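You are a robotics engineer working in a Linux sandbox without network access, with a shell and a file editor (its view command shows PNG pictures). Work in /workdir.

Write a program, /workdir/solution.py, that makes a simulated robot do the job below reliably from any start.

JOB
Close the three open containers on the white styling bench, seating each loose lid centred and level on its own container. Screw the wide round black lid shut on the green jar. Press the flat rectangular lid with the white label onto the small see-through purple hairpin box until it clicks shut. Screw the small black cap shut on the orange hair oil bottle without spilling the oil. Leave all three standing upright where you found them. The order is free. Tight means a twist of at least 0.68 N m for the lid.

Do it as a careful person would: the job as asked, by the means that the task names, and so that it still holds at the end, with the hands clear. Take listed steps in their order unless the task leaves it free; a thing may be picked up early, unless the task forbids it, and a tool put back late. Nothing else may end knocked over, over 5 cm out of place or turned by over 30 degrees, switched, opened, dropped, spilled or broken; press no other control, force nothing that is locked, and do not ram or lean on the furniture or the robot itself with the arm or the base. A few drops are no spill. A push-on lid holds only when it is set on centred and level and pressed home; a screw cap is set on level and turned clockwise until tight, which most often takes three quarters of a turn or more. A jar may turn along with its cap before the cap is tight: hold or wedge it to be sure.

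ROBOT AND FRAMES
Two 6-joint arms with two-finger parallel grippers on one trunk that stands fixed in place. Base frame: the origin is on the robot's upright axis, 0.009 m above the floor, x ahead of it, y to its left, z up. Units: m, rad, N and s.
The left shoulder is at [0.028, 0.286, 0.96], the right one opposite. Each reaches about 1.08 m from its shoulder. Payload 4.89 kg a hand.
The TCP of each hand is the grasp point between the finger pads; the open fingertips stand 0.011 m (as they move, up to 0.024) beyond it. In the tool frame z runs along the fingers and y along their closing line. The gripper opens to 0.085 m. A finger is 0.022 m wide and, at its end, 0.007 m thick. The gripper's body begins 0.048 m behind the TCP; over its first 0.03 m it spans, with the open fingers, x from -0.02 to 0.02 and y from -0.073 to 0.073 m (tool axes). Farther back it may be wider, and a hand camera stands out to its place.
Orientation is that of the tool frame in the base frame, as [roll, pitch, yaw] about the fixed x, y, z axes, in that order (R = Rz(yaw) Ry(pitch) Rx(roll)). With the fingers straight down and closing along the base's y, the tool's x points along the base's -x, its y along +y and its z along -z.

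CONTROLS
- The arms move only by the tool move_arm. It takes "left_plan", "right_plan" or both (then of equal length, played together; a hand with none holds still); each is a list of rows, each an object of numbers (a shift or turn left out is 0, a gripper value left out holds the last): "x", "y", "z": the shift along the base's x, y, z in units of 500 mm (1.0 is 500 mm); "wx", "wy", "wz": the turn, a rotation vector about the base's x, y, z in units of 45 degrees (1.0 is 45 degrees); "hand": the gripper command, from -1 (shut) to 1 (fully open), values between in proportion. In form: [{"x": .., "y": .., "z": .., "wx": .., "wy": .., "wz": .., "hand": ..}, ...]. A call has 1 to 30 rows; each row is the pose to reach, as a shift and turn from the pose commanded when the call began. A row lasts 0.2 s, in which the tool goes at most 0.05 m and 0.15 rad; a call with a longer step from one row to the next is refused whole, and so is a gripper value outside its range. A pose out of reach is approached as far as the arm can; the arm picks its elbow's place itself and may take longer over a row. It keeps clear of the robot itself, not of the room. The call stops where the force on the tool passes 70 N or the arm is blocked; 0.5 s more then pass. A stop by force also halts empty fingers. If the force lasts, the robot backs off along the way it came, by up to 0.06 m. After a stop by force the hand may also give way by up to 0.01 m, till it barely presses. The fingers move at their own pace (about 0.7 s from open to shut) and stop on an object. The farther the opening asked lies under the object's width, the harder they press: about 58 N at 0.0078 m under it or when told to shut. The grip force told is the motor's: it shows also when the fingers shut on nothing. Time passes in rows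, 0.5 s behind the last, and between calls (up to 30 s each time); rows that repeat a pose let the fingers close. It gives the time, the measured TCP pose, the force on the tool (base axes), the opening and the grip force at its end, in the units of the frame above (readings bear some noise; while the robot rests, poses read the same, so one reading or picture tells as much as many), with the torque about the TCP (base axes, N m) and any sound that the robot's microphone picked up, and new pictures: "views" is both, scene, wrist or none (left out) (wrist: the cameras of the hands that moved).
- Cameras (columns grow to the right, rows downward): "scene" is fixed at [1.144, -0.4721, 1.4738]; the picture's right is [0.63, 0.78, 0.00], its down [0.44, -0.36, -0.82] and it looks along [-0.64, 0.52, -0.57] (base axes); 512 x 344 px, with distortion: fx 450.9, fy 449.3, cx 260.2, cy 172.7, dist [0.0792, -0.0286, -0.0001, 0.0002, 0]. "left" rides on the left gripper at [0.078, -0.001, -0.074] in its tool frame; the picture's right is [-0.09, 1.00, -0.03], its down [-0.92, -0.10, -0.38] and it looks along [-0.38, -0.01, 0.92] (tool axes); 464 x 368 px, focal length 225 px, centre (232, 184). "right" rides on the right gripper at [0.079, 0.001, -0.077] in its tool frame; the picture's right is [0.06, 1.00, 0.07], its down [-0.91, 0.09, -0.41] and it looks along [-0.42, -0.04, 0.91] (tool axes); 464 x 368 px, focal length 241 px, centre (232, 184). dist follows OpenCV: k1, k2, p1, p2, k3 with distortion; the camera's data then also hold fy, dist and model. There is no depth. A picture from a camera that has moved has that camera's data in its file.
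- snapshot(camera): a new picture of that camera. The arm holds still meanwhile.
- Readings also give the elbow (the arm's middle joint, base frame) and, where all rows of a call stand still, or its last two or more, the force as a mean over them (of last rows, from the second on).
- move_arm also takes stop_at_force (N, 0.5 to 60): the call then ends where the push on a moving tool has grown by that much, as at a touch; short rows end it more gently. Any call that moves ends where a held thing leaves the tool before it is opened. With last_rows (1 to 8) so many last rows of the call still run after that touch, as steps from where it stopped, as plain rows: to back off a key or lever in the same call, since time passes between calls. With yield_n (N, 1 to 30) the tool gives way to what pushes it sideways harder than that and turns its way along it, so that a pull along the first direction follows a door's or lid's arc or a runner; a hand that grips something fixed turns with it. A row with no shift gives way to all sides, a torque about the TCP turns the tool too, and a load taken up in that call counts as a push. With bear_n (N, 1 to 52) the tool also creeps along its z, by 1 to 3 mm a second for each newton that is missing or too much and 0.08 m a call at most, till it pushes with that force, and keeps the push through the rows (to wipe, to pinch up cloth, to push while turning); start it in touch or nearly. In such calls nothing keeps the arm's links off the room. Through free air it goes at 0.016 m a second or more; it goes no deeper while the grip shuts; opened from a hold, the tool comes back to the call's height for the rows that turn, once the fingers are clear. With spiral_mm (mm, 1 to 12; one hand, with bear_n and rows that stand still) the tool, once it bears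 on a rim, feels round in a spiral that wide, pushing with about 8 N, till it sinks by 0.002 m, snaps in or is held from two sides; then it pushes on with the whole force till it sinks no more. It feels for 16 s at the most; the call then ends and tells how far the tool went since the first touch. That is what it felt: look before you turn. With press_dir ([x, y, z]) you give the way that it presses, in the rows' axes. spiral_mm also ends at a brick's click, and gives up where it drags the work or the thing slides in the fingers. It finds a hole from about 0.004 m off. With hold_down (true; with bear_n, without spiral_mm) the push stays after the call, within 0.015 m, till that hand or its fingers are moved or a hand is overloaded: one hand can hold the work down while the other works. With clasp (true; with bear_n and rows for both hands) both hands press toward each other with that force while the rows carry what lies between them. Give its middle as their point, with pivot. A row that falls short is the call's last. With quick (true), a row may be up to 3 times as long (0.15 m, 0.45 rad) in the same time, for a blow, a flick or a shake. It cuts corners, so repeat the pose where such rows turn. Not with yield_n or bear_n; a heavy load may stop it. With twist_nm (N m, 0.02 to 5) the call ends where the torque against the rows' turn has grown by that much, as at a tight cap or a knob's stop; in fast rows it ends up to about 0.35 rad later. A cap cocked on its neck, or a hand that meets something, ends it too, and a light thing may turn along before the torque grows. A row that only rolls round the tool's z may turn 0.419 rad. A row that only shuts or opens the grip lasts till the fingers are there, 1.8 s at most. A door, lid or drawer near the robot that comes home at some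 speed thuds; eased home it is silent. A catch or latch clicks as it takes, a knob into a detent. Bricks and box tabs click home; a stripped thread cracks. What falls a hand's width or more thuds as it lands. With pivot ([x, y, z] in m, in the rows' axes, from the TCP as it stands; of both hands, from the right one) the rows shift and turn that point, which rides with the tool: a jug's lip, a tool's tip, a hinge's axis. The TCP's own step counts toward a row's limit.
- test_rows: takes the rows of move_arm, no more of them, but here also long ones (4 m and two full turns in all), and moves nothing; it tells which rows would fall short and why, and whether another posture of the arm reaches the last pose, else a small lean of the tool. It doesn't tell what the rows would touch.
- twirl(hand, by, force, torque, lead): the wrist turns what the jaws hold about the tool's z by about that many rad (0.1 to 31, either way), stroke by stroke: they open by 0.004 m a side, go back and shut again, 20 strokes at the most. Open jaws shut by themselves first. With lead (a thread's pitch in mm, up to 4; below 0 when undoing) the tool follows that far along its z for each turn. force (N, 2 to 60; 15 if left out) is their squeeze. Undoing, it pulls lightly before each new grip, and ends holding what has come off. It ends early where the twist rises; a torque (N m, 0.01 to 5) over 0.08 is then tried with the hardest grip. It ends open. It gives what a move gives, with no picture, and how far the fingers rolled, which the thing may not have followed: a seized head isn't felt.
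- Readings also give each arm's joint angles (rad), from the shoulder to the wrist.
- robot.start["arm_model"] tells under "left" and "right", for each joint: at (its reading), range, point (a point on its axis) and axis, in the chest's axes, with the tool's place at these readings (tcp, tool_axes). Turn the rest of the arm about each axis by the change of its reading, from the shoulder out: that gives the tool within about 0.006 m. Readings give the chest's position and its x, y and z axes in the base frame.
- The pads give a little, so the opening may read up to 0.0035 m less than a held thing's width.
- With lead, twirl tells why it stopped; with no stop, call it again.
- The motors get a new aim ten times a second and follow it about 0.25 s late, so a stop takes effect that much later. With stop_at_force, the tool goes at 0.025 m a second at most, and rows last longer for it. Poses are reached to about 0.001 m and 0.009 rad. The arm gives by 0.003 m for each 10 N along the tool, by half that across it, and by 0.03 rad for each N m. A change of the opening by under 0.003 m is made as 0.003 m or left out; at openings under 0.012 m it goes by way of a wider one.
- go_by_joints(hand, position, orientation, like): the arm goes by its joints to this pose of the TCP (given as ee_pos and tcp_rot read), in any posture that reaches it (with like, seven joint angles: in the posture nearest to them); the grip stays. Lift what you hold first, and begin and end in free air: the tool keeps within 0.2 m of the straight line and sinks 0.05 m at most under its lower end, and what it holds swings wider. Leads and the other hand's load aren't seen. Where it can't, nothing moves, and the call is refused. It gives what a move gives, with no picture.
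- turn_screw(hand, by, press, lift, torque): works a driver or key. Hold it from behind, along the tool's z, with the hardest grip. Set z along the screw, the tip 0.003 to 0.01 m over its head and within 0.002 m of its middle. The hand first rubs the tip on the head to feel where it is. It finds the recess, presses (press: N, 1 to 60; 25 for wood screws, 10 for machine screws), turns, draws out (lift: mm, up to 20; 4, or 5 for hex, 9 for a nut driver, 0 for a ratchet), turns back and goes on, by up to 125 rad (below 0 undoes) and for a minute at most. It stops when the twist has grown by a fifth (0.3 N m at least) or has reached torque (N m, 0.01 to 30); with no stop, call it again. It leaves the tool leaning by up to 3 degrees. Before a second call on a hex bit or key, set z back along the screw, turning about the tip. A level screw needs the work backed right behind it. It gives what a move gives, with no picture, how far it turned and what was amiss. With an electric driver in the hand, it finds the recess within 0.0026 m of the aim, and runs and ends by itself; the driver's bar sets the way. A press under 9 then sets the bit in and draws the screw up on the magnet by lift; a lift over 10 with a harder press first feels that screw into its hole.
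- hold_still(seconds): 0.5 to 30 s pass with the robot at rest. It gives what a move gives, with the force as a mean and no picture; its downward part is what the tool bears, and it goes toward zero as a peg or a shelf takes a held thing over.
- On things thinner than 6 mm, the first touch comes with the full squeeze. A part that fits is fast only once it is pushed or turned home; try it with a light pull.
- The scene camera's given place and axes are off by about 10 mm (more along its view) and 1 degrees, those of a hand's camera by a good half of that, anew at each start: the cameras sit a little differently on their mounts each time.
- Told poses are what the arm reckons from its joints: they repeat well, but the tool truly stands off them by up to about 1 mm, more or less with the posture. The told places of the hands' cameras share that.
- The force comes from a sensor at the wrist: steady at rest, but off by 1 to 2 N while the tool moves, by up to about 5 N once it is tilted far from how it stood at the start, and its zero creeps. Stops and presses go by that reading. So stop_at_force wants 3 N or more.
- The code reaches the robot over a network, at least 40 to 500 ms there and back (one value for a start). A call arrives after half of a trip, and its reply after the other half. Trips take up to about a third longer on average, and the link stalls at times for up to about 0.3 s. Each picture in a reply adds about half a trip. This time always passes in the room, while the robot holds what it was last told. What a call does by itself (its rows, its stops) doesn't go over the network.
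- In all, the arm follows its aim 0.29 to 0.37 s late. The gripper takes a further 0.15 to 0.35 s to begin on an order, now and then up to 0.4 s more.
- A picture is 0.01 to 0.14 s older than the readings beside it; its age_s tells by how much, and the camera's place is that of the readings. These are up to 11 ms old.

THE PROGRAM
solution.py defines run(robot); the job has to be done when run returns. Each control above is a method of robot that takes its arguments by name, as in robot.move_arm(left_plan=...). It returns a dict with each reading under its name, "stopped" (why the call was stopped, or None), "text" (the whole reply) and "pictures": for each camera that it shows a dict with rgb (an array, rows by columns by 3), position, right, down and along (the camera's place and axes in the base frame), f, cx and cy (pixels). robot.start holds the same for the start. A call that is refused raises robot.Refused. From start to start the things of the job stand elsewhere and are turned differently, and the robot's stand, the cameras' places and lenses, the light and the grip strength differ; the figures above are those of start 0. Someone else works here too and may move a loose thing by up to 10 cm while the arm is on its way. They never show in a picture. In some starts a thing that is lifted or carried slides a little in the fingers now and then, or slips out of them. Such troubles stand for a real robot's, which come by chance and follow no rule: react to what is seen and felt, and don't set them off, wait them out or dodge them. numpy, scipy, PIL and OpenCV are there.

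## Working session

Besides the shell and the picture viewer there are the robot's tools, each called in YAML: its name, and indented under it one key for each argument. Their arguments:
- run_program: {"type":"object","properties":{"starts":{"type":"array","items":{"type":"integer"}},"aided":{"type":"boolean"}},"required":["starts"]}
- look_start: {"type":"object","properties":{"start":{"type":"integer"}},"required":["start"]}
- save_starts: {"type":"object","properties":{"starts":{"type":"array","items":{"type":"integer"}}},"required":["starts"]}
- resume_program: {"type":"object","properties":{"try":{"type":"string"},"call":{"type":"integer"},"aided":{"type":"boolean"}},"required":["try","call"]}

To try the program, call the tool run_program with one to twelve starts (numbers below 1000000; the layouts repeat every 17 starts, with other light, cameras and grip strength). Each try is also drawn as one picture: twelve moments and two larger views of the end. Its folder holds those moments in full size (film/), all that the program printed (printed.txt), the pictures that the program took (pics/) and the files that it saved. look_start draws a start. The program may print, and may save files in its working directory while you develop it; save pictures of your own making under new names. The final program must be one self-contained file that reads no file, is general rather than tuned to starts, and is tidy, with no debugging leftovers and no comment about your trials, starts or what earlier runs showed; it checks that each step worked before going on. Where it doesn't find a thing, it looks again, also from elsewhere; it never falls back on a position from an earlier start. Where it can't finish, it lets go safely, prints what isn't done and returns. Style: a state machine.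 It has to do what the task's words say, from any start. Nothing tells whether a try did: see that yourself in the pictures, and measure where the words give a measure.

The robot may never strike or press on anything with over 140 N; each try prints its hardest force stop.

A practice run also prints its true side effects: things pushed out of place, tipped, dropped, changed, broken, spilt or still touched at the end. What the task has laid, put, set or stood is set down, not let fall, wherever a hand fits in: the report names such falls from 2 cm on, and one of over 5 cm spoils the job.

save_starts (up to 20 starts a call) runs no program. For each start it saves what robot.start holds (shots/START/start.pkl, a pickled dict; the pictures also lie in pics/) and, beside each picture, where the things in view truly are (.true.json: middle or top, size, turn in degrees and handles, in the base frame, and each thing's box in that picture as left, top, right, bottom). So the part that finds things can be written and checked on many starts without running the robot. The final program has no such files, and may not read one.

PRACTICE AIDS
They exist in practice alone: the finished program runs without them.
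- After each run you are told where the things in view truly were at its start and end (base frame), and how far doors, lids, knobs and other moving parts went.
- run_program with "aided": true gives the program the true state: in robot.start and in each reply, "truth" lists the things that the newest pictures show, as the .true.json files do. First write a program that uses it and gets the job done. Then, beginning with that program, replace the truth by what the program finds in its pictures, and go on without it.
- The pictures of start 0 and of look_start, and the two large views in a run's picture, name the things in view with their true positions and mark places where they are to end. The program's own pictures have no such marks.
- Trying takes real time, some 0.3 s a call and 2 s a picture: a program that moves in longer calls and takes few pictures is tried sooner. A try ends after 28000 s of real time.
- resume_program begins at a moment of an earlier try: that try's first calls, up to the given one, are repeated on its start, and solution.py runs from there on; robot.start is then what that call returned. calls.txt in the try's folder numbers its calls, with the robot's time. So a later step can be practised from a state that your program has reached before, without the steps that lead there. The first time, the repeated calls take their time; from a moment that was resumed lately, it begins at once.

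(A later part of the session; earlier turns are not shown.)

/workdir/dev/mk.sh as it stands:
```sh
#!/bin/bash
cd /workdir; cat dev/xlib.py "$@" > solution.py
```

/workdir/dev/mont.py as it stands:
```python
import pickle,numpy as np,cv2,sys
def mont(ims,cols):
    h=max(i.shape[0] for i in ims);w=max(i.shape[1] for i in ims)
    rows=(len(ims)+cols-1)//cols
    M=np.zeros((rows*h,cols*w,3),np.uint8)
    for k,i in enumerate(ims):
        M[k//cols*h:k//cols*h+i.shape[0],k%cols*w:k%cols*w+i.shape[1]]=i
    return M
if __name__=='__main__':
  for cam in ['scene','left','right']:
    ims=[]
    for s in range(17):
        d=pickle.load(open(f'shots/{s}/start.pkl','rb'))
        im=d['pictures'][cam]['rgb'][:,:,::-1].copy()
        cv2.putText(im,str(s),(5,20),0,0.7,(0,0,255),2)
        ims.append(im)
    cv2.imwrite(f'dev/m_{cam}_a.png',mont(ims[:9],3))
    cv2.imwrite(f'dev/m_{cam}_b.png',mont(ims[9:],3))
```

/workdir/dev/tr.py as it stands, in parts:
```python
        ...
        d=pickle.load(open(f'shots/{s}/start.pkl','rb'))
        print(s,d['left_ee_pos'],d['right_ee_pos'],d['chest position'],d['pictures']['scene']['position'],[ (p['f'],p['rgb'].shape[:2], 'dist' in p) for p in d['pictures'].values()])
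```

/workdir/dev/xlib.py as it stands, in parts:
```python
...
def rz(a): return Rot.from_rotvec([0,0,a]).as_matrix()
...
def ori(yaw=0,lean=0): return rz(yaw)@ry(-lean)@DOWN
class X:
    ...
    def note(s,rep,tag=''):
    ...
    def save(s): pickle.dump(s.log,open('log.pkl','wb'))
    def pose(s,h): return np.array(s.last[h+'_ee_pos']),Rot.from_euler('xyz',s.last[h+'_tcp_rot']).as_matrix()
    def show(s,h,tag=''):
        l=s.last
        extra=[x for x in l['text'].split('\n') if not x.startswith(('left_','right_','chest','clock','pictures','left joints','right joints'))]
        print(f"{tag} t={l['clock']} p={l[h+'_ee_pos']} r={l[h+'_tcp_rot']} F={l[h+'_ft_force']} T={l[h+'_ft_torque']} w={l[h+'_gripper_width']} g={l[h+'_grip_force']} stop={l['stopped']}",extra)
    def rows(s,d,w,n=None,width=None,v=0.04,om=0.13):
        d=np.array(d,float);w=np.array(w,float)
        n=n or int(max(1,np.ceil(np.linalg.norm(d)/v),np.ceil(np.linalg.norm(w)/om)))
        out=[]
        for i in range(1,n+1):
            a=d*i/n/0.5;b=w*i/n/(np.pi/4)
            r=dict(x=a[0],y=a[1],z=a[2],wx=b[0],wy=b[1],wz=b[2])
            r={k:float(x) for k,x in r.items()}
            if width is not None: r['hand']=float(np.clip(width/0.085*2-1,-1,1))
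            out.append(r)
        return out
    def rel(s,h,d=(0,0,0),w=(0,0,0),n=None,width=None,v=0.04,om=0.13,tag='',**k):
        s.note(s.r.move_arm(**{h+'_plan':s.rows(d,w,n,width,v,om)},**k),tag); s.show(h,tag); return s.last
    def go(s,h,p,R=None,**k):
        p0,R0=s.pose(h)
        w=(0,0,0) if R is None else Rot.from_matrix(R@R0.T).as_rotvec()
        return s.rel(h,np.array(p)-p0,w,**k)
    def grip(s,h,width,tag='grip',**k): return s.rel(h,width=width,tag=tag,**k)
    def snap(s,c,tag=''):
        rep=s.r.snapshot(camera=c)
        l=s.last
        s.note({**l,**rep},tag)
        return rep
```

run_program:
  starts: [0]
  aided: true

```text
start 0: the program ran to its end; ended at 88 s after 75 calls; force stops 0; side effects: wax green was pushed out of place; picture: runs/004_start0/film.png
truly, at the start (base frame, m): hair clay jar middle [0.84, -0.009, 0.895], turned 30.0 degrees; hairpin box middle [0.685, -0.252, 0.888], turned -82.0 degrees; hair oil bottle middle [0.768, 0.126, 0.936], turned -57.0 degrees; lid middle [0.702, 0.268, 0.877], turned -88.0 degrees; hairpin middle [0.674, -0.253, 0.871], turned -87.0 degrees; hairpin middle [0.685, -0.252, 0.871], turned -83.0 degrees; hairpin middle [0.697, -0.25, 0.871], turned -79.0 degrees; lid middle [0.736, 0.022, 0.874], turned -65.0 degrees; brush pot middle [0.812, 0.334, 0.937], turned -43.0 degrees; hairpin box lid middle [0.747, -0.125, 0.87], turned -40.0 degrees
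truly, at the end (base frame, m): hair clay jar middle [0.845, -0.1, 0.895], turned -140.0 degrees; hairpin box middle [0.687, -0.252, 0.888], turned -82.0 degrees; hair oil bottle middle [0.768, 0.126, 0.936], turned -57.0 degrees; lid middle [0.846, -0.088, 0.927], turned -166.0 degrees; teal clip jaw middle [0.938, -0.14, 0.881], turned to -0.0 degrees (shut 0.0, open 32.0); sectioning clip middle [0.938, -0.14, 0.868], turned 6.0 degrees; wide tooth comb middle [1.044, -0.02, 0.869], turned 2.0 degrees; roller drawer middle [0.894, -0.167, 0.719], slid to 0.0 (shut 0.0, open 0.403); hairpin middle [0.698, -0.251, 0.871], turned -79.0 degrees; hairpin box lid middle [0.687, -0.252, 0.914], turned -80.0 degrees; purple clip jaw middle [0.924, -0.257, 0.881], turned to -0.0 degrees (shut 0.0, open 32.0); hairpin middle [0.687, -0.252, 0.871], turned -83.0 degrees; sectioning clip middle [0.924, -0.257, 0.868], turned 122.0 degrees; hairpin middle [0.676, -0.254, 0.871], turned -87.0 degrees; lid middle [0.702, 0.268, 0.877], turned -88.0 degrees; round brush middle [1.041, 0.119, 0.898], turned -6.0 degrees
truly, parts that move: teal clip jaw turns from 0 (shut) to 32 (open) degrees: -0 at the start, -0 to -0 on the way, -0 at the end; purple clip jaw turns from 0 (shut) to 32 (open) degrees: -0 at the start, -0 to -0 on the way, -0 at the end; roller drawer slides from 0 (shut) to 403 (open) mm: 0 at the start, 0 to 0 on the way, 0 at the end; orange clip jaw turns from 0 (shut) to 32 (open) degrees: -0 at the start, -0 to -0 on the way, -0 at the end
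: [0.909, 0.943]}
   TRUE hair clay jar {'centre': [0.86, -0.074, 0.895], 'yaw': -148.0, 'tilt': 0, 'foot_top_z': [0.866, 0.924]}
turn t=75.1 p=[0.8422, -0.0109, 0.8898] r=[-3.136, 0.005, -2.485] F=[3.6, -4.0, 15.5] T=[-0.22, 0.1, 0.13] w=0.0 g=45.4 stop=None []
   TRUE jarlid {'centre': [0.851, -0.094, 0.926], 'yaw': 156.0, 'tilt': 9, 'foot_top_z': [0.909, 0.943]}
   TRUE hair clay jar {'centre': [0.85, -0.092, 0.895], 'yaw': -146.0, 'tilt': 0, 'foot_top_z': [0.866, 0.924]}
turn t=76.9 p=[0.8425, -0.0132, 0.8897] r=[-3.133, 0.005, -2.937] F=[3.5, -8.2, 25.5] T=[-0.22, 0.26, 0.18] w=0.0 g=45.2 stop=None []
   TRUE jarlid {'centre': [0.845, -0.091, 0.931], 'yaw': 171.0, 'tilt': 23, 'foot_top_z': [0.902, 0.959]}
   TRUE hair clay jar {'centre': [0.846, -0.098, 0.895], 'yaw': -143.0, 'tilt': 0, 'foot_top_z': [0.866, 0.924]}
turn t=78.6 p=[0.8419, -0.015, 0.8899] r=[-3.137, 0.008, 2.901] F=[-0.1, -13.2, 36.6] T=[-0.28, 0.44, 0.25] w=0.0 g=45.1 stop=None []
   TRUE jarlid {'centre': [0.845, -0.092, 0.933], 'yaw': 178.0, 'tilt': 27, 'foot_top_z': [0.906, 0.959]}
   TRUE hair clay jar {'centre': [0.845, -0.099, 0.895], 'yaw': -141.0, 'tilt': 0, 'foot_top_z': [0.866, 0.924]}
turn t=80.4 p=[0.8407, -0.0163, 0.8896] r=[-3.136, 0.005, 2.45] F=[-10.0, -20.9, 50.8] T=[-0.25, 0.55, 0.32] w=0.0 g=44.8 stop=None []
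   TRUE jarlid {'centre': [0.846, -0.088, 0.927], 'yaw': -166.0, 'tilt': 20, 'foot_top_z': [0.902, 0.952]}
   TRUE hair clay jar {'centre': [0.845, -0.1, 0.895], 'yaw': -140.0, 'tilt': 0, 'foot_top_z': [0.866, 0.924]}
turn t=82.2 p=[0.8398, -0.0149, 0.8896] r=[3.138, 0.003, 2.0] F=[-11.4, -18.6, 48.9] T=[-0.06, 0.49, 0.33] w=0.0 g=45.9 stop=None []
   TRUE jarlid {'centre': [0.846, -0.088, 0.927], 'yaw': -166.0, 'tilt': 20, 'foot_top_z': [0.902, 0.952]}
   TRUE hair clay jar {'centre': [0.845, -0.1, 0.895], 'yaw': -140.0, 'tilt': 0, 'foot_top_z': [0.866, 0.924]}
turn t=84.0 p=[0.841, -0.0127, 0.8895] r=[3.128, 0.002, 1.548] F=[-7.4, -12.1, 49.5] T=[-0.11, 0.26, 0.35] w=0.0 g=45.4 stop=None []
   TRUE jarlid {'centre': [0.846, -0.088, 0.927], 'yaw': -166.0, 'tilt': 20, 'foot_top_z': [0.902, 0.952]}
   TRUE hair clay jar {'centre': [0.845, -0.1, 0.895], 'yaw': -140.0, 'tilt': 0, 'foot_top_z': [0.866, 0.924]}
grip t=87.0 p=[0.8423, -0.0126, 0.8896] r=[3.127, 0.0, 1.546] F=[0.5, -0.3, -0.5] T=[0.05, 0.06, 0.01] w=0.0848 g=0.2 stop=None []
 t=88.1 p=[0.8097, -0.0099, 0.9202] r=[3.138, 0.002, 1.546] F=[0.5, 0.0, -0.2] T=[-0.01, 0.08, 0.0] w=0.0848 g=0.1 stop=None []
```

```bash
cd /workdir; sed -e "s/'centre'://; s/'foot_top_z'://; s/[',]//g; s/hair clay //; s/hairpin //" runs/004_start0/printed.txt | head -88 | cut -c1-330
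```

```text
 t=2.7 p=[0.7473 -0.1249 0.9337] r=[-3.14 0.002 2.447] F=[0.0 -0.3 -0.5] T=[0.03 0.0 -0.01] w=0.0704 g=0.0 stop=None []
 t=3.6 p=[0.7469 -0.1247 0.8996] r=[3.142 -0.005 2.438] F=[0.5 0.1 0.1] T=[-0.01 0.07 0.0] w=0.0704 g=0.0 stop=None []
touch table t=5.4 p=[0.7466 -0.1251 0.8823] r=[3.142 -0.005 2.438] F=[-0.3 0.0 1.3] T=[0.0 0.05 -0.01] w=0.0704 g=0.4 stop=stopped in row 6 (right hand): the force on the tool changed by as much as was asked; the commanded pose now lies on the rows line as far along as the tool got ["stopped in row 6 (right hand): the force on t
 t=6.4 p=[0.7467 -0.1252 0.8874] r=[3.142 -0.005 2.438] F=[0.3 -0.2 -0.8] T=[0.02 0.03 -0.01] w=0.0704 g=0.0 stop=None []
grip t=8.9 p=[0.7467 -0.1252 0.8875] r=[3.142 -0.005 2.438] F=[-0.1 -0.3 -0.4] T=[0.03 0.0 -0.01] w=0.0508 g=28.2 stop=None []
 t=10.2 p=[0.7469 -0.1252 0.9669] r=[3.141 -0.007 2.438] F=[0.7 -0.2 -0.7] T=[0.03 0.08 -0.01] w=0.0508 g=27.8 stop=None []
   TRUE box lid { [0.746 -0.125 0.95] yaw: -40.0 tilt: 0  [0.946 0.954]}
 t=12.7 p=[0.6848 -0.2521 0.9597] r=[3.14 0.0 1.712] F=[0.4 0.1 -0.4] T=[-0.01 0.06 0.0] w=0.0448 g=0.1 stop=stopped in row 6 (right hand): the held thing left the tool; the commanded pose is now the measured one [stopped in row 6 (right hand): the held thing left the tool; the commanded pose is now the measured one]
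 t=13.6 p=[0.6852 -0.2521 0.9426] r=[3.14 0.0 1.714] F=[0.2 -0.1 0.1] T=[0.01 0.02 0.01] w=0.0448 g=0.1 stop=None []
   TRUE box lid { [0.685 -0.252 0.915] yaw: -80.0 tilt: 0  [0.911 0.919]}
   TRUE box { [0.685 -0.252 0.888] yaw: -82.0 tilt: 0  [0.866 0.91]}
touch t=15.1 p=[0.6852 -0.2518 0.9404] r=[3.14 0.0 1.714] F=[0.5 0.2 1.0] T=[-0.03 0.07 0.0] w=0.0452 g=0.2 stop=stopped in row 3 (right hand): the force on the tool changed by as much as was asked; the commanded pose now lies on the rows line as far along as the tool got ["stopped in row 3 (right hand): the force on the tool ch
   TRUE box lid { [0.685 -0.252 0.915] yaw: -80.0 tilt: 0  [0.911 0.919]}
   TRUE box { [0.685 -0.252 0.888] yaw: -82.0 tilt: 0  [0.866 0.91]}
bear8 t=17.4 p=[0.6855 -0.2517 0.9399] r=[3.138 0.0 1.714] F=[-0.3 0.1 8.4] T=[-0.03 0.1 0.01] w=0.0452 g=1.0 stop=None []
   TRUE box lid { [0.685 -0.252 0.915] yaw: -80.0 tilt: 0  [0.911 0.919]}
   TRUE box { [0.685 -0.252 0.888] yaw: -82.0 tilt: 0  [0.866 0.91]}
bear15 t=19.6 p=[0.6858 -0.2518 0.9385] r=[3.14 0.0 1.714] F=[-1.0 -0.2 15.4] T=[-0.03 0.25 0.0] w=0.0455 g=3.5 stop=None [heard: snap]
   TRUE box lid { [0.685 -0.252 0.914] yaw: -80.0 tilt: 0  [0.91 0.918]}
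   TRUE box { [0.685 -0.252 0.888] yaw: -82.0 tilt: 0  [0.866 0.91]}
bear25 t=21.7 p=[0.6858 -0.2518 0.9382] r=[3.135 0.0 1.714] F=[-0.6 -0.7 23.3] T=[0.03 0.26 0.0] w=0.0461 g=5.4 stop=None []
   TRUE box lid { [0.686 -0.252 0.914] yaw: -80.0 tilt: 0  [0.91 0.917]}
   TRUE box { [0.686 -0.252 0.888] yaw: -82.0 tilt: 0  [0.866 0.909]}
bear40 t=23.9 p=[0.6862 -0.2517 0.9379] r=[3.131 0.0 1.714] F=[-2.8 -1.0 39.7] T=[0.01 0.35 0.01] w=0.0472 g=10.7 stop=None []
   TRUE box lid { [0.687 -0.251 0.913] yaw: -80.0 tilt: 0  [0.91 0.917]}
   TRUE box { [0.687 -0.251 0.887] yaw: -82.0 tilt: 0  [0.866 0.909]}
grip t=26.5 p=[0.6867 -0.2518 0.9397] r=[3.131 0.002 1.714] F=[0.1 0.0 -0.3] T=[0.0 0.0 -0.01] w=0.07 g=0.1 stop=None []
 t=27.6 p=[0.6855 -0.2523 0.9991] r=[-3.14 0.0 1.714] F=[0.4 -0.2 -0.4] T=[0.03 0.05 -0.01] w=0.07 g=0.0 stop=None []
   TRUE box lid { [0.687 -0.252 0.914] yaw: -80.0 tilt: 0  [0.91 0.918]}
   TRUE box { [0.687 -0.252 0.888] yaw: -82.0 tilt: 0  [0.866 0.91]}
 t=32.9 p=[0.7351 0.0222 1.0315] r=[3.14 -0.005 -1.943] F=[0.3 -0.4 -0.7] T=[0.07 0.01 0.0] w=0.0851 g=0.0 stop=None []
 t=34.2 p=[0.7364 0.0223 0.9125] r=[-3.142 0.005 -1.944] F=[0.4 -0.2 -0.2] T=[0.03 0.05 0.02] w=0.0851 g=0.1 stop=None []
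 t=35.2 p=[0.7361 0.0216 0.8835] r=[-3.14 -0.002 -1.936] F=[0.2 -0.4 0.0] T=[0.06 0.02 0.01] w=0.0851 g=0.1 stop=None []
grip t=37.3 p=[0.7358 0.0217 0.8833] r=[3.142 -0.002 -1.939] F=[0.4 -0.3 0.3] T=[0.04 0.05 0.01] w=0.0776 g=56.9 stop=None []
 t=38.5 p=[0.7362 0.0221 0.9634] r=[3.142 -0.002 -1.939] F=[0.8 -0.3 -0.6] T=[0.04 0.1 -0.01] w=0.0776 g=56.6 stop=None []
   TRUE jarlid { [0.736 0.022 0.954] yaw: -65.0 tilt: 0  [0.946 0.962]}
 t=40.9 p=[0.8398 -0.0088 0.959] r=[3.141 0.002 -1.146] F=[0.6 0.2 -0.7] T=[-0.02 0.07 0.0] w=0.0776 g=57.0 stop=None []
 t=41.9 p=[0.8401 -0.0092 0.949] r=[3.141 0.002 -1.14] F=[0.6 -0.1 0.1] T=[0.01 0.06 0.01] w=0.0776 g=57.2 stop=None []
   TRUE jarlid { [0.84 -0.009 0.94] yaw: -19.0 tilt: 0  [0.931 0.948]}
   TRUE jar { [0.843 -0.01 0.895] yaw: 30.0 tilt: 0  [0.866 0.924]}
touch t=43.9 p=[0.8399 -0.0093 0.9412] r=[3.141 0.0 -1.14] F=[0.2 0.3 0.4] T=[-0.05 0.03 0.0] w=0.0776 g=56.4 stop=stopped in row 5 (right hand): the force on the tool changed by as much as was asked; the commanded pose now lies on the rows line as far along as the tool got ["stopped in row 5 (right hand): the force on the tool 
   TRUE jarlid { [0.84 -0.009 0.932] yaw: -19.0 tilt: 0  [0.924 0.94]}
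   TRUE jar { [0.843 -0.01 0.895] yaw: 30.0 tilt: 0  [0.866 0.924]}
turn t=45.9 p=[0.8408 -0.0087 0.9406] r=[-3.126 -0.003 -1.587] F=[0.9 0.9 14.2] T=[-0.07 -0.25 0.05] w=0.0776 g=57.0 stop=None []
   TRUE jarlid { [0.841 -0.008 0.932] yaw: -44.0 tilt: 2  [0.922 0.941]}
   TRUE jar { [0.844 -0.012 0.895] yaw: 9.0 tilt: 0  [0.866 0.924]}
turn t=47.8 p=[0.8409 -0.0094 0.9407] r=[-3.127 0.003 -2.032] F=[1.8 1.3 14.6] T=[-0.25 -0.09 0.06] w=0.0776 g=56.7 stop=None []
   TRUE jarlid { [0.841 -0.009 0.932] yaw: -70.0 tilt: 2  [0.922 0.941]}
   TRUE jar { [0.842 -0.015 0.895] yaw: -15.0 tilt: 0  [0.866 0.924]}
turn t=49.6 p=[0.8414 -0.0089 0.9404] r=[-3.128 0.006 -2.485] F=[1.6 0.1 13.4] T=[-0.3 -0.21 0.08] w=0.0776 g=56.7 stop=None []
   TRUE jarlid { [0.842 -0.009 0.932] yaw: -96.0 tilt: 2  [0.922 0.941]}
   TRUE jar { [0.84 -0.014 0.895] yaw: -40.0 tilt: 0  [0.866 0.924]}
turn t=51.4 p=[0.841 -0.0096 0.9407] r=[-3.129 0.011 -2.936] F=[2.2 -0.3 15.1] T=[-0.36 -0.05 0.1] w=0.0776 g=56.7 stop=None []
   TRUE jarlid { [0.842 -0.009 0.932] yaw: -122.0 tilt: 2  [0.922 0.941]}
   TRUE jar { [0.838 -0.014 0.895] yaw: -65.0 tilt: 0  [0.866 0.924]}
turn t=53.1 p=[0.8406 -0.0105 0.9406] r=[-3.131 0.012 2.903] F=[3.2 -0.5 16.3] T=[-0.61 0.15 0.12] w=0.0776 g=57.0 stop=None []
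   TRUE jarlid { [0.841 -0.011 0.932] yaw: -147.0 tilt: 2  [0.922 0.941]}
   TRUE jar { [0.836 -0.013 0.895] yaw: -90.0 tilt: 0  [0.866 0.924]}
turn t=54.9 p=[0.84 -0.0113 0.9406] r=[-3.133 0.01 2.449] F=[3.1 -1.6 15.6] T=[-0.49 0.35 0.12] w=0.0776 g=57.5 stop=None []
   TRUE jarlid { [0.84 -0.012 0.932] yaw: -173.0 tilt: 2  [0.922 0.941]}
   TRUE jar { [0.835 -0.011 0.895] yaw: -116.0 tilt: 0  [0.866 0.924]}
turn t=56.6 p=[0.8392 -0.0115 0.9408] r=[-3.136 0.007 2.0] F=[2.0 -3.1 14.7] T=[-0.31 0.51 0.12] w=0.0776 g=56.6 stop=None []
   TRUE jarlid { [0.839 -0.012 0.932] yaw: 161.0 tilt: 2  [0.922 0.942]}
   TRUE jar { [0.835 -0.009 0.895] yaw: -141.0 tilt: 0  [0.866 0.924]}
turn t=58.4 p=[0.8391 -0.011 0.9407] r=[-3.133 0.003 1.55] F=[0.2 -3.5 14.7] T=[-0.03 0.59 0.1] w=0.0776 g=56.3 stop=None []
   TRUE jarlid { [0.839 -0.011 0.932] yaw: 135.0 tilt: 2  [0.922 0.942]}
   TRUE jar { [0.836 -0.005 0.895] yaw: -162.0 tilt: 0  [0.866 0.924]}
turn t=60.1 p=[0.8392 -0.0101 0.9407] r=[-3.129 -0.002 1.098] F=[-0.2 -1.7 13.5] T=[0.19 0.43 0.06] w=0.0776 g=56.7 stop=None []
   TRUE jarlid { [0.839 -0.011 0.932] yaw: 110.0 tilt: 2  [0.921 0.942]}
   TRUE jar { [0.839 -0.001 0.895] yaw: 175.0 tilt: 0  [0.866 0.924]}
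turn t=61.9 p=[0.8401 -0.009 0.9406] r=[-3.129 -0.005 0.653] F=[0.0 -1.5 14.6] T=[0.38 0.38 0.07] w=0.0776 g=56.9 stop=None []
   TRUE jarlid { [0.839 -0.009 0.932] yaw: 84.0 tilt: 3  [0.921 0.942]}
   TRUE jar { [0.844 0.0 0.895] yaw: 151.0 tilt: 0  [0.866 0.924]}
grip t=64.0 p=[0.8401 -0.0089 0.9406] r=[-3.131 -0.007 0.65] F=[0.7 -0.4 0.0] T=[0.05 0.08 -0.01] w=0.0851 g=0.0 stop=None []
 t=67.8 p=[0.84 -0.009 0.9322] r=[3.14 0.004 -1.138] F=[0.2 -0.5 -0.1] T=[0.07 0.05 0.0] w=0.0851 g=0.3 stop=None []
grip t=69.8 p=[0.8408 -0.0096 0.9317] r=[3.14 0.003 -1.141] F=[0.3 -0.2 0.1] T=[0.09 0.04 0.0] w=0.0 g=45.3 stop=None []
turn t=71.3 p=[0.8401 -0.0094 0.9095] r=[3.14 -0.003 -1.59] F=[0.4 -0.1 0.2] T=[0.02 0.05 0.0] w=0.0 g=45.9 stop=None []
   TRUE jarlid { [0.865 -0.061 0.926] yaw: 152.0 tilt: 9  [0.909 0.943]}
   TRUE jar { [0.864 -0.059 0.895] yaw: -150.0 tilt: 0  [0.866 0.924]}
turn t=73.3 p=[0.8401 -0.0089 0.8898] r=[-3.138 0.0 -2.039] F=[-1.2 -1.2 7.9] T=[0.02 0.15 0.08] w=0.0 g=44.6 stop=None []
   TRUE jarlid { [0.861 -0.076 0.926] yaw: 153.0 tilt: 9  [0.909 0.943]}
   TRUE jar { [0.86 -0.074 0.895] yaw: -148.0 tilt: 0  [0.866 0.924]}
turn t=75.1 p=[0.8422 -0.0109 0.8898] r=[-3.136 0.005 -2.485] F=[3.6 -4.0 15.5] T=[-0.22 0.1 0.13] w=0.0 g=45.4 stop=None []
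   TRUE jarlid { [0.851 -0.094 0.926] yaw: 156.0 tilt: 9  [0.909 0.943]}
   TRUE jar { [0.85 -0.092 0.895] yaw: -146.0 tilt: 0  [0.866 0.924]}
turn t=76.9 p=[0.8425 -0.0132 0.8897] r=[-3.133 0.005 -2.937] F=[3.5 -8.2 25.5] T=[-0.22 0.26 0.18] w=0.0 g=45.2 stop=None []
   TRUE jarlid { [0.845 -0.091 0.931] yaw: 171.0 tilt: 23  [0.902 0.959]}
   TRUE jar { [0.846 -0.098 0.895] yaw: -143.0 tilt: 0  [0.866 0.924]}
```

```bash
cd /workdir; python3 - <<'E'
s=open('dev/xlib.py').read()
a=s.index("        extra=[x"); b=s.index("    def rows")
s=s[:a]+'''        extra=[x[:260] for x in l['text'].split('\\n') if not x.startswith(('left_','right_','chest','clock','pictures','left joints','right joints'))]
        p,R=s.pose(h)
        f=lambda v,k,d:' '.join(f'{a*k:.{d}f}' for a in v)
        print(f"{tag} t={l['clock']} p={f(p,1000,1)} yaw={np.degrees(np.arctan2(-R[0,1],R[1,1])):.1f} z={f(R[:2,2],57.3,1)} F={f(l[h+'_ft_force'],1,1)} T={f(l[h+'_ft_torque'],1,2)} w={l[h+'_gripper_width']*1000:.1f} g={l[h+'_grip_force']:.0f}",*extra)
    def tr(s,*ns,cam='scene'):
        s.snap(cam); s.log.pop()
        print('      TRUE',' | '.join(f"{n[-6:]} {[int(round(a*1000)) for a in s.T[n]['centre'][:2]+s.T[n]['foot_top_z']]} y{s.T[n]['yaw']:.0f} t{s.T[n]['tilt']}" for n in ns))
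    def top(s,n): return np.array([*s.T[n]['centre'][:2],s.T[n]['foot_top_z'][1]])
'''+s[b:]
open('dev/xlib.py','w').write(s)
E
cat > dev/e2.py <<'E'
def run(robot):
    x=X(robot); top=x.top; tr=x.tr
    h='right'; J='hair clay jar'
    x.go(h,top('jarlid')+[0,0,0.15],ori(0.3),width=0.085)
    x.go(h,top('jarlid')+[0,0,0.03],ori(0.6))
    x.go(h,top('jarlid')+[0,0,0.0],ori(0.6))
    x.grip(h,0.0,views='wrist')
    x.rel(h,(0,0,0.08),views='wrist')
    tr('jarlid',J)
    x.go(h,top(J)+[0,0,0.035],ori(2.0))
    x.go(h,top(J)+[0,0,0.025],ori(2.0),views='wrist')
    tr('jarlid',J)
    x.rel(h,(0,0,-0.03),n=10,stop_at_force=4,tag='touch',views='wrist')
    tr('jarlid',J)
    for i in range(10):
        x.rel(h,w=(0,0,-0.45),n=4,bear_n=15,twist_nm=0.8,tag='turn')
        tr('jarlid',J)
    x.grip(h,0.085)
    x.rel(h,w=(0,0,4.5),n=15)
    x.grip(h,0)
    for i in range(8):
        x.rel(h,w=(0,0,-0.45),n=4,bear_n=[15,15,15,25,35,50,50,50][i],twist_nm=1.0,tag='turn')
        tr('jarlid',J)
        if x.last['stopped']: break
    x.grip(h,0.085)
    x.rel(h,(0,0,0.04))
    x.rel(h,(-0.03,0,0.02),views='wrist')
    x.save()
E
dev/mk.sh dev/e2.py
```

```text
(no output)
```

run_program:
  starts: [0]
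  aided: true

```text
start 0: the program ran to its end; ended at 61 s after 53 calls; force stops 0; side effects: the hand isn't clear of wax green; picture: runs/005_start0/film.png
truly, at the start (base frame, m): hair clay jar middle [0.84, -0.009, 0.895], turned 30.0 degrees; hairpin box middle [0.685, -0.252, 0.888], turned -82.0 degrees; hair oil bottle middle [0.768, 0.126, 0.936], turned -57.0 degrees; lid middle [0.702, 0.268, 0.877], turned -88.0 degrees; hairpin middle [0.674, -0.253, 0.871], turned -87.0 degrees; hairpin middle [0.685, -0.252, 0.871], turned -83.0 degrees; hairpin middle [0.697, -0.25, 0.871], turned -79.0 degrees; lid middle [0.736, 0.022, 0.874], turned -65.0 degrees; brush pot middle [0.812, 0.334, 0.937], turned -43.0 degrees; hairpin box lid middle [0.747, -0.125, 0.87], turned -40.0 degrees
truly, at the end (base frame, m): hair clay jar middle [0.82, -0.007, 0.895], turned 169.0 degrees; hairpin box middle [0.685, -0.252, 0.888], turned -82.0 degrees; hair oil bottle middle [0.768, 0.126, 0.936], turned -57.0 degrees; lid middle [0.82, -0.007, 0.92], turned -92.0 degrees; hairpin box lid middle [0.747, -0.125, 0.87], turned -40.0 degrees; teal clip jaw middle [0.938, -0.14, 0.881], turned to -0.0 degrees (shut 0.0, open 32.0); sectioning clip middle [0.938, -0.14, 0.868], turned 6.0 degrees; wide tooth comb middle [1.044, -0.02, 0.869], turned 2.0 degrees; hairpin middle [0.697, -0.25, 0.871], turned -79.0 degrees; purple clip jaw middle [0.924, -0.257, 0.881], turned to -0.0 degrees (shut 0.0, open 32.0); hairpin middle [0.685, -0.252, 0.871], turned -83.0 degrees; sectioning clip middle [0.924, -0.257, 0.868], turned 122.0 degrees; roller drawer middle [0.894, -0.167, 0.719], slid to 0.0 (shut 0.0, open 0.403); hairpin middle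 [0.674, -0.253, 0.871], turned -87.0 degrees; lid middle [0.702, 0.268, 0.877], turned -88.0 degrees; round brush middle [1.041, 0.119, 0.898], turned -6.0 degrees
truly, parts that move: teal clip jaw turns from 0 (shut) to 32 (open) degrees: -0 at the start, -0 to -0 on the way, -0 at the end; purple clip jaw turns from 0 (shut) to 32 (open) degrees: -0 at the start, -0 to -0 on the way, -0 at the end; orange clip jaw turns from 0 (shut) to 32 (open) degrees: -0 at the start, -0 to -0 on the way, -0 at the end; roller drawer slides from 0 (shut) to 403 (open) mm: 0 at the start, 0 to 0 on the way, 0 at the end
15.3 T=-0.29 0.20 0.08 w=76.9 g=53
      TRUE jarlid [840, -9, 912, 929] y167 t1 | ay jar [840, -9, 866, 925] y18 t0
turn t=32.0 p=839.7 -9.7 922.5 yaw=-117.0 z=-0.1 -0.4 F=1.8 -1.9 13.5 T=-0.34 0.29 0.07 w=76.9 g=54
      TRUE jarlid [840, -10, 912, 929] y141 t1 | ay jar [840, -9, 866, 925] y18 t1
turn t=33.8 p=839.6 -10.1 922.4 yaw=-142.5 z=0.1 -0.3 F=2.7 -1.5 15.9 T=-0.27 0.51 0.09 w=76.9 g=53
      TRUE jarlid [840, -10, 911, 929] y115 t1 | ay jar [840, -10, 866, 925] y16 t1
grip t=35.8 p=839.7 -9.9 922.3 yaw=-142.5 z=-0.0 -0.3 F=0.6 -0.3 0.0 T=0.05 0.08 0.00 w=85.1 g=0
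 t=39.6 p=839.9 -8.8 913.1 yaw=115.0 z=-0.1 -0.1 F=0.7 -0.2 -0.2 T=0.02 0.09 0.00 w=85.1 g=0
grip t=41.5 p=839.7 -9.0 913.5 yaw=114.8 z=0.0 0.0 F=0.4 -0.1 0.0 T=-0.12 0.14 0.00 w=76.9 g=57
turn t=43.0 p=840.1 -9.9 913.5 yaw=89.2 z=-0.0 -0.1 F=3.4 -1.5 13.4 T=-0.04 0.42 0.05 w=76.9 g=57
      TRUE jarlid [840, -10, 912, 928] y89 t0 | ay jar [840, -10, 866, 924] y-10 t0
turn t=44.9 p=840.1 -9.2 913.2 yaw=63.6 z=0.0 -0.0 F=1.6 -1.1 13.8 T=0.06 0.45 0.08 w=76.9 g=56
      TRUE jarlid [840, -10, 912, 928] y64 t0 | ay jar [840, -10, 866, 924] y-36 t0
turn t=46.8 p=840.1 -9.3 913.2 yaw=37.7 z=-0.1 0.1 F=-0.7 -1.4 15.6 T=0.20 0.37 0.11 w=76.9 g=57
      TRUE jarlid [839, -9, 912, 928] y38 t0 | ay jar [839, -9, 866, 924] y-62 t0
turn t=48.5 p=840.4 -9.0 913.2 yaw=11.9 z=0.2 0.0 F=-0.3 -1.8 24.6 T=0.38 0.28 0.18 w=76.9 g=57
      TRUE jarlid [840, -9, 912, 928] y12 t0 | ay jar [840, -9, 866, 924] y-88 t0
turn t=50.4 p=840.9 -8.8 913.2 yaw=-13.7 z=0.5 -0.2 F=1.9 -1.3 35.8 T=-0.02 0.29 0.27 w=76.9 g=57
      TRUE jarlid [840, -9, 912, 928] y-14 t0 | ay jar [840, -9, 866, 924] y-113 t0
turn t=52.2 p=841.1 -9.2 912.7 yaw=-39.1 z=0.5 -0.3 F=1.9 -1.1 47.2 T=0.11 -0.19 0.33 w=76.9 g=58
      TRUE jarlid [841, -9, 912, 928] y-39 t0 | ay jar [841, -9, 866, 924] y-139 t0
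turn t=54.0 p=840.6 -10.4 911.6 yaw=-65.0 z=0.4 -0.1 F=0.8 -2.7 45.8 T=0.21 -1.04 0.17 w=76.9 g=58
      TRUE jarlid [840, -10, 912, 928] y-65 t0 | ay jar [840, -10, 866, 924] y-164 t0
turn t=55.7 p=840.8 -9.0 910.8 yaw=-91.0 z=0.3 0.5 F=-0.6 -1.4 48.4 T=-0.10 -0.32 0.30 w=77.2 g=58
      TRUE jarlid [841, -8, 912, 928] y-91 t0 | ay jar [841, -8, 866, 924] y169 t0
grip t=58.4 p=841.7 -8.8 910.9 yaw=-91.3 z=0.3 0.6 F=0.2 -0.5 -0.1 T=0.07 0.01 0.00 w=85.1 g=0
 t=59.5 p=839.8 -9.2 921.5 yaw=-91.3 z=-0.1 0.1 F=0.3 -0.4 -0.1 T=0.06 0.04 -0.01 w=85.1 g=0
 t=60.5 p=808.7 -8.7 942.1 yaw=-91.3 z=-0.1 0.1 F=0.2 -0.5 -0.3 T=0.08 0.03 0.00 w=85.1 g=0
```

```bash
cd /workdir; head -40 $(ls -d runs/* | tail -1)/printed.txt
```

```text
 t=2.8 p=736.5 22.1 1031.6 yaw=17.1 z=-0.0 0.1 F=-0.1 0.0 -0.3 T=0.00 -0.03 0.00 w=85.1 g=0
 t=4.2 p=735.0 21.8 912.7 yaw=34.5 z=0.1 -0.3 F=0.3 0.1 0.1 T=-0.02 0.05 0.00 w=85.1 g=0
 t=5.3 p=736.5 22.2 882.2 yaw=34.5 z=-0.0 0.4 F=0.2 -0.2 -0.2 T=0.03 0.02 0.00 w=85.1 g=0
grip t=7.4 p=736.3 22.5 882.2 yaw=34.5 z=-0.0 0.4 F=0.3 -0.1 0.1 T=-0.01 0.05 0.01 w=77.2 g=58
 t=8.6 p=736.4 22.3 962.1 yaw=34.5 z=-0.1 0.3 F=0.6 -0.2 -0.8 T=0.02 0.08 0.00 w=77.2 g=57
      TRUE jarlid [736, 22, 946, 962] y-65 t0 | ay jar [840, -9, 866, 924] y30 t0
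 t=11.9 p=840.5 -9.3 958.1 yaw=114.3 z=-0.1 0.0 F=0.1 0.1 -0.1 T=-0.02 0.01 -0.01 w=76.9 g=55
 t=12.9 p=839.0 -9.0 949.6 yaw=114.8 z=0.3 0.0 F=0.8 -0.3 0.2 T=0.05 0.10 -0.01 w=76.9 g=55
      TRUE jarlid [839, -9, 933, 950] y14 t1 | ay jar [840, -9, 866, 924] y30 t0
touch t=16.0 p=839.3 -8.9 925.5 yaw=114.8 z=0.2 0.2 F=0.5 -0.4 0.2 T=0.13 0.08 0.00 w=76.9 g=53 stopped in row 10 (right hand): the force on the tool changed by as much as was asked; the commanded pose now lies on the row's line, as far along as the tool got
      TRUE jarlid [839, -9, 914, 933] y13 t1 | ay jar [840, -10, 866, 926] y30 t1
turn t=17.9 p=839.5 -9.1 924.6 yaw=89.0 z=0.2 0.7 F=-0.8 -1.3 14.3 T=0.37 0.23 0.09 w=76.9 g=54
      TRUE jarlid [839, -9, 914, 932] y-13 t1 | ay jar [840, -10, 866, 925] y27 t0
turn t=19.6 p=840.2 -8.6 924.5 yaw=63.4 z=0.6 0.4 F=-2.0 -0.8 12.8 T=0.31 0.08 0.10 w=76.9 g=54
      TRUE jarlid [840, -9, 914, 931] y-39 t1 | ay jar [840, -9, 866, 925] y26 t1
turn t=21.4 p=840.6 -8.4 924.0 yaw=37.7 z=0.9 0.6 F=-1.6 -1.0 14.2 T=0.39 -0.12 0.09 w=76.9 g=54
      TRUE jarlid [840, -8, 914, 931] y-64 t0 | ay jar [840, -8, 866, 924] y25 t0
turn t=23.3 p=840.8 -8.0 923.6 yaw=11.9 z=1.1 0.1 F=-0.5 1.9 14.0 T=0.17 -0.38 0.08 w=76.9 g=54
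      TRUE jarlid [840, -8, 913, 930] y-90 t0 | ay jar [840, -8, 866, 924] y23 t0
turn t=25.0 p=840.8 -8.3 923.4 yaw=-13.7 z=0.9 -0.2 F=-0.7 1.1 14.7 T=-0.14 -0.24 0.07 w=76.9 g=54
      TRUE jarlid [840, -8, 913, 930] y-116 t0 | ay jar [840, -8, 866, 924] y21 t0
turn t=26.8 p=841.0 -8.5 923.2 yaw=-39.6 z=0.9 -0.6 F=2.4 0.9 14.9 T=-0.38 -0.10 0.09 w=76.9 g=53
      TRUE jarlid [841, -8, 913, 929] y-142 t0 | ay jar [841, -8, 866, 924] y20 t0
turn t=28.5 p=840.5 -8.8 922.9 yaw=-65.7 z=0.3 -0.8 F=2.6 0.1 14.2 T=-0.47 0.03 0.09 w=76.9 g=54
      TRUE jarlid [840, -9, 913, 929] y-168 t0 | ay jar [840, -8, 866, 924] y20 t0
turn t=30.3 p=840.2 -9.4 922.7 yaw=-91.2 z=0.3 -0.6 F=3.4 0.5 15.3 T=-0.29 0.20 0.08 w=76.9 g=53
      TRUE jarlid [840, -9, 912, 929] y167 t1 | ay jar [840, -9, 866, 925] y18 t0
turn t=32.0 p=839.7 -9.7 922.5 yaw=-117.0 z=-0.1 -0.4 F=1.8 -1.9 13.5 T=-0.34 0.29 0.07 w=76.9 g=54
      TRUE jarlid [840, -10, 912, 929] y141 t1 | ay jar [840, -9, 866, 925] y18 t1
turn t=33.8 p=839.6 -10.1 922.4 yaw=-142.5 z=0.1 -0.3 F=2.7 -1.5 15.9 T=-0.27 0.51 0.09 w=76.9 g=53
      TRUE jarlid [840, -10, 911, 929] y115 t1 | ay jar [840, -10, 866, 925] y16 t1
grip t=35.8 p=839.7 -9.9 922.3 yaw=-142.5 z=-0.0 -0.3 F=0.6 -0.3 0.0 T=0.05 0.08 0.00 w=85.1 g=0
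 t=39.6 p=839.9 -8.8 913.1 yaw=115.0 z=-0.1 -0.1 F=0.7 -0.2 -0.2 T=0.02 0.09 0.00 w=85.1 g=0
grip t=41.5 p=839.7 -9.0 913.5 yaw=114.8 z=0.0 0.0 F=0.4 -0.1 0.0 T=-0.12 0.14 0.00 w=76.9 g=57
turn t=43.0 p=840.1 -9.9 913.5 yaw=89.2 z=-0.0 -0.1 F=3.4 -1.5 13.4 T=-0.04 0.42 0.05 w=76.9 g=57
      TRUE jarlid [840, -10, 912, 928] y89 t0 | ay jar [840, -10, 866, 924] y-10 t0
turn t=44.9 p=840.1 -9.2 913.2 yaw=63.6 z=0.0 -0.0 F=1.6 -1.1 13.8 T=0.06 0.45 0.08 w=76.9 g=56
      TRUE jarlid [840, -10, 912, 928] y64 t0 | ay jar [840, -10, 866, 924] y-36 t0
turn t=46.8 p=840.1 -9.3 913.2 yaw=37.7 z=-0.1 0.1 F=-0.7 -1.4 15.6 T=0.20 0.37 0.11 w=76.9 g=57
      TRUE jarlid [839, -9, 912, 928] y38 t0 | ay jar [839, -9, 866, 924] y-62 t0
```

```bash
cd /workdir; cat > dev/e3.py <<'E'
def run(robot):
    x=X(robot); top=x.top; tr=x.tr
    h='right'
    c=robot.start['pictures']['scene']
    P=c['position']+0.48*c['along']+0.12*c['right']
    z=c['right']/np.linalg.norm(c['right']); y=c['along']-z*(z@c['along']); y/=np.linalg.norm(y)
    R=np.c_[np.cross(y,z),y,z]
    x.go('left',[0.45,0.4,1.15])
    x.go(h,[0.7,-0.2,1.2],ori(0.5,0.8))
    x.go(h,P,R,views='scene')
    x.go(h,P,R@rz(np.pi/2),views='scene')
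    x.go(h,P,R)
    x.go(h,P,R@rz(-np.pi/2),views='both')
    x.grip(h,0.045,views='both')
    x.grip(h,0.0,views='both')
    x.grip(h,0.085)
    x.go(h,[0.6,-0.3,1.15],ori(0,0))
    Rh=ori(0.3,1.3)@rz(np.pi)
    for like in ([0.2,0.2,0,1.8,0.6,-1.57,0],[0.2,0.2,0,1.8,3.5,-1.57,0]):
        try:
            x.note(robot.go_by_joints(hand=h,position=[0.65,-0.3,1.1],orientation=list(Rot.from_matrix(Rh).as_euler('xyz')),like=like)); x.show(h); print(x.last['right_joint angles'])
            x.snap('scene')
        except robot.Refused as e: print('refused',e)
    x.save()
E
dev/mk.sh dev/e3.py
```

```text
(no output)
```

run_program:
  starts: [0]
  aided: true

```text
start 0: the program ran to its end; ended at 34 s after 14 calls; force stops 0; side effects: none; picture: runs/006_start0/film.png
truly, at the start (base frame, m): hair clay jar middle [0.84, -0.009, 0.895], turned 30.0 degrees; hairpin box middle [0.685, -0.252, 0.888], turned -82.0 degrees; hair oil bottle middle [0.768, 0.126, 0.936], turned -57.0 degrees; lid middle [0.702, 0.268, 0.877], turned -88.0 degrees; hairpin middle [0.674, -0.253, 0.871], turned -87.0 degrees; hairpin middle [0.685, -0.252, 0.871], turned -83.0 degrees; hairpin middle [0.697, -0.25, 0.871], turned -79.0 degrees; lid middle [0.736, 0.022, 0.874], turned -65.0 degrees; brush pot middle [0.812, 0.334, 0.937], turned -43.0 degrees; hairpin box lid middle [0.747, -0.125, 0.87], turned -40.0 degrees
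truly, at the end (base frame, m): hair clay jar middle [0.84, -0.009, 0.895], turned 30.0 degrees; hairpin box middle [0.685, -0.252, 0.888], turned -82.0 degrees; hair oil bottle middle [0.768, 0.126, 0.936], turned -57.0 degrees; hairpin middle [0.674, -0.253, 0.871], turned -87.0 degrees; hairpin middle [0.685, -0.252, 0.871], turned -83.0 degrees; hairpin middle [0.697, -0.25, 0.871], turned -79.0 degrees; hairpin box lid middle [0.747, -0.125, 0.87], turned -40.0 degrees; purple clip jaw middle [0.924, -0.257, 0.881], turned to -0.0 degrees (shut 0.0, open 32.0); sectioning clip middle [0.924, -0.257, 0.868], turned 122.0 degrees; lid middle [0.702, 0.268, 0.877], turned -88.0 degrees; teal clip jaw middle [0.938, -0.14, 0.881], turned to -0.0 degrees (shut 0.0, open 32.0); lid middle [0.736, 0.022, 0.874], turned -65.0 degrees; sectioning clip middle [0.938, -0.14, 0.868], turned 6.0 degrees; hair roller middle [0.974, -0.431, 0.888], turned 108.0 degrees; hair roller middle [1.003, -0.37, 0.888], turned 47.0 degrees; brush pot middle [0.812, 0.334, 0.937], turned -43.0 degrees
truly, parts that move: purple clip jaw turns from 0 (shut) to 32 (open) degrees: -0 at the start, -0 to -0 on the way, -0 at the end; teal clip jaw turns from 0 (shut) to 32 (open) degrees: -0 at the start, -0 to -0 on the way, -0 at the end; orange clip jaw turns from 0 (shut) to 32 (open) degrees: -0 at the start, -0 to -0 on the way, -0 at the end
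 t=2.1 p=450.0 400.1 1149.4 yaw=-0.0 z=0.1 -0.2 F=-0.2 -0.4 0.0 T=0.04 -0.02 0.00 w=85.1 g=0
 t=4.4 p=699.9 -200.0 1200.3 yaw=28.9 z=35.9 19.6 F=-0.3 2.4 -0.1 T=-0.22 -0.09 -0.21 w=85.1 g=0
 t=7.0 p=912.1 -131.2 1199.7 yaw=51.5 z=35.6 44.9 F=-2.9 5.0 0.9 T=-0.05 0.00 -0.72 w=85.1 g=0
 t=10.4 p=912.8 -131.7 1199.9 yaw=51.1 z=36.0 44.6 F=-2.2 4.3 0.9 T=-0.05 0.00 -0.58 w=85.1 g=0
 t=13.8 p=912.3 -131.3 1200.2 yaw=50.7 z=36.1 44.5 F=-2.5 4.8 1.0 T=-0.07 0.02 -0.66 w=85.1 g=0
 t=17.2 p=912.4 -131.3 1199.8 yaw=-129.0 z=36.0 44.6 F=-2.6 4.4 1.0 T=-0.07 0.01 -0.64 w=85.1 g=0
grip t=18.9 p=912.4 -131.3 1199.8 yaw=-128.9 z=35.9 44.6 F=-2.6 4.5 1.2 T=-0.09 0.03 -0.64 w=45.2 g=0
grip t=21.0 p=912.4 -131.3 1199.8 yaw=-128.9 z=35.9 44.6 F=-2.5 4.4 0.9 T=-0.05 0.00 -0.62 w=0.0 g=47
grip t=23.1 p=912.4 -131.3 1199.8 yaw=-128.9 z=35.9 44.6 F=-2.8 4.5 1.0 T=-0.07 0.01 -0.65 w=85.1 g=0
 t=28.6 p=599.2 -299.6 1150.6 yaw=0.3 z=-0.0 0.2 F=0.7 -0.1 -0.5 T=0.03 0.11 0.01 w=85.1 g=0
 t=32.5 p=650.5 -300.0 1100.1 yaw=-162.7 z=52.7 16.4 F=0.6 3.2 1.0 T=-0.13 0.05 -0.38 w=85.1 g=0
[-0.232, 0.012, 0.0, 1.883, 0.014, -1.058, -0.154]
 t=33.8 p=650.1 -299.8 1099.6 yaw=-162.9 z=52.8 16.3 F=0.2 3.7 0.7 T=-0.13 0.03 -0.44 w=85.1 g=0
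[-0.232, 0.01, 0.0, 1.887, 0.017, -1.061, -0.152]
```

```bash
cd /workdir; cat > dev/v3.py <<'E'
import pickle,cv2,sys,numpy as np,glob
sys.path.insert(0,'dev')
from mont import mont
from xlib import *
L=pickle.load(open(sorted(glob.glob('runs/*'))[-1]+'/log.pkl','rb'))
def proj(c,P):
    q=(P-c['position'])@np.c_[c['right'],c['down'],c['along']]
    x=q[...,0]/q[...,2];y=q[...,1]/q[...,2];r=x*x+y*y;k=c['dist']
    s=1+k[0]*r+k[1]*r*r
    return np.stack([c['cx']+c['f']*x*s,c['cy']+c['fy']*y*s],-1)
ims=[]
for i,(tag,r) in enumerate(L[1:6]):
    c=r['pictures']['scene'];p=np.array(r['right_ee_pos']);R=Rot.from_euler('xyz',r['right_tcp_rot']).as_matrix()
    zz,uu=np.meshgrid(np.arange(-0.30,0.04,0.0005),np.arange(0.13,-0.13,-0.0005))
    P=p+zz[...,None]*R[:,2]+uu[...,None]*R[:,0 if i==0 else 1]
    m=proj(c,P).astype(np.float32)
    im=cv2.remap(c['rgb'][:,:,::-1],m[...,0],m[...,1],cv2.INTER_CUBIC)
    im=(255*(im/255.)**0.6).astype(np.uint8)
    for z in np.arange(-0.3,0.04,0.02):
        X_=int(round((z+0.3)/0.0005)); im[::4,X_]=(0,255,255); cv2.putText(im,str(int(round(z*100))),(X_,12),0,0.35,(0,0,255))
    for u in np.arange(-0.12,0.13,0.02):
        Y=int(round((0.13-u)/0.0005)); im[Y,::4]=(0,255,255); cv2.putText(im,str(int(round(u*100))),(0,Y),0,0.35,(0,0,255))
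    ims.append(im)
ims.append(L[6][1]['pictures']['scene']['rgb'][:,:,::-1])
cv2.imwrite('dev/a.png',mont(ims,3))
E
python3 dev/v3.py
```

```text
(no output)
```

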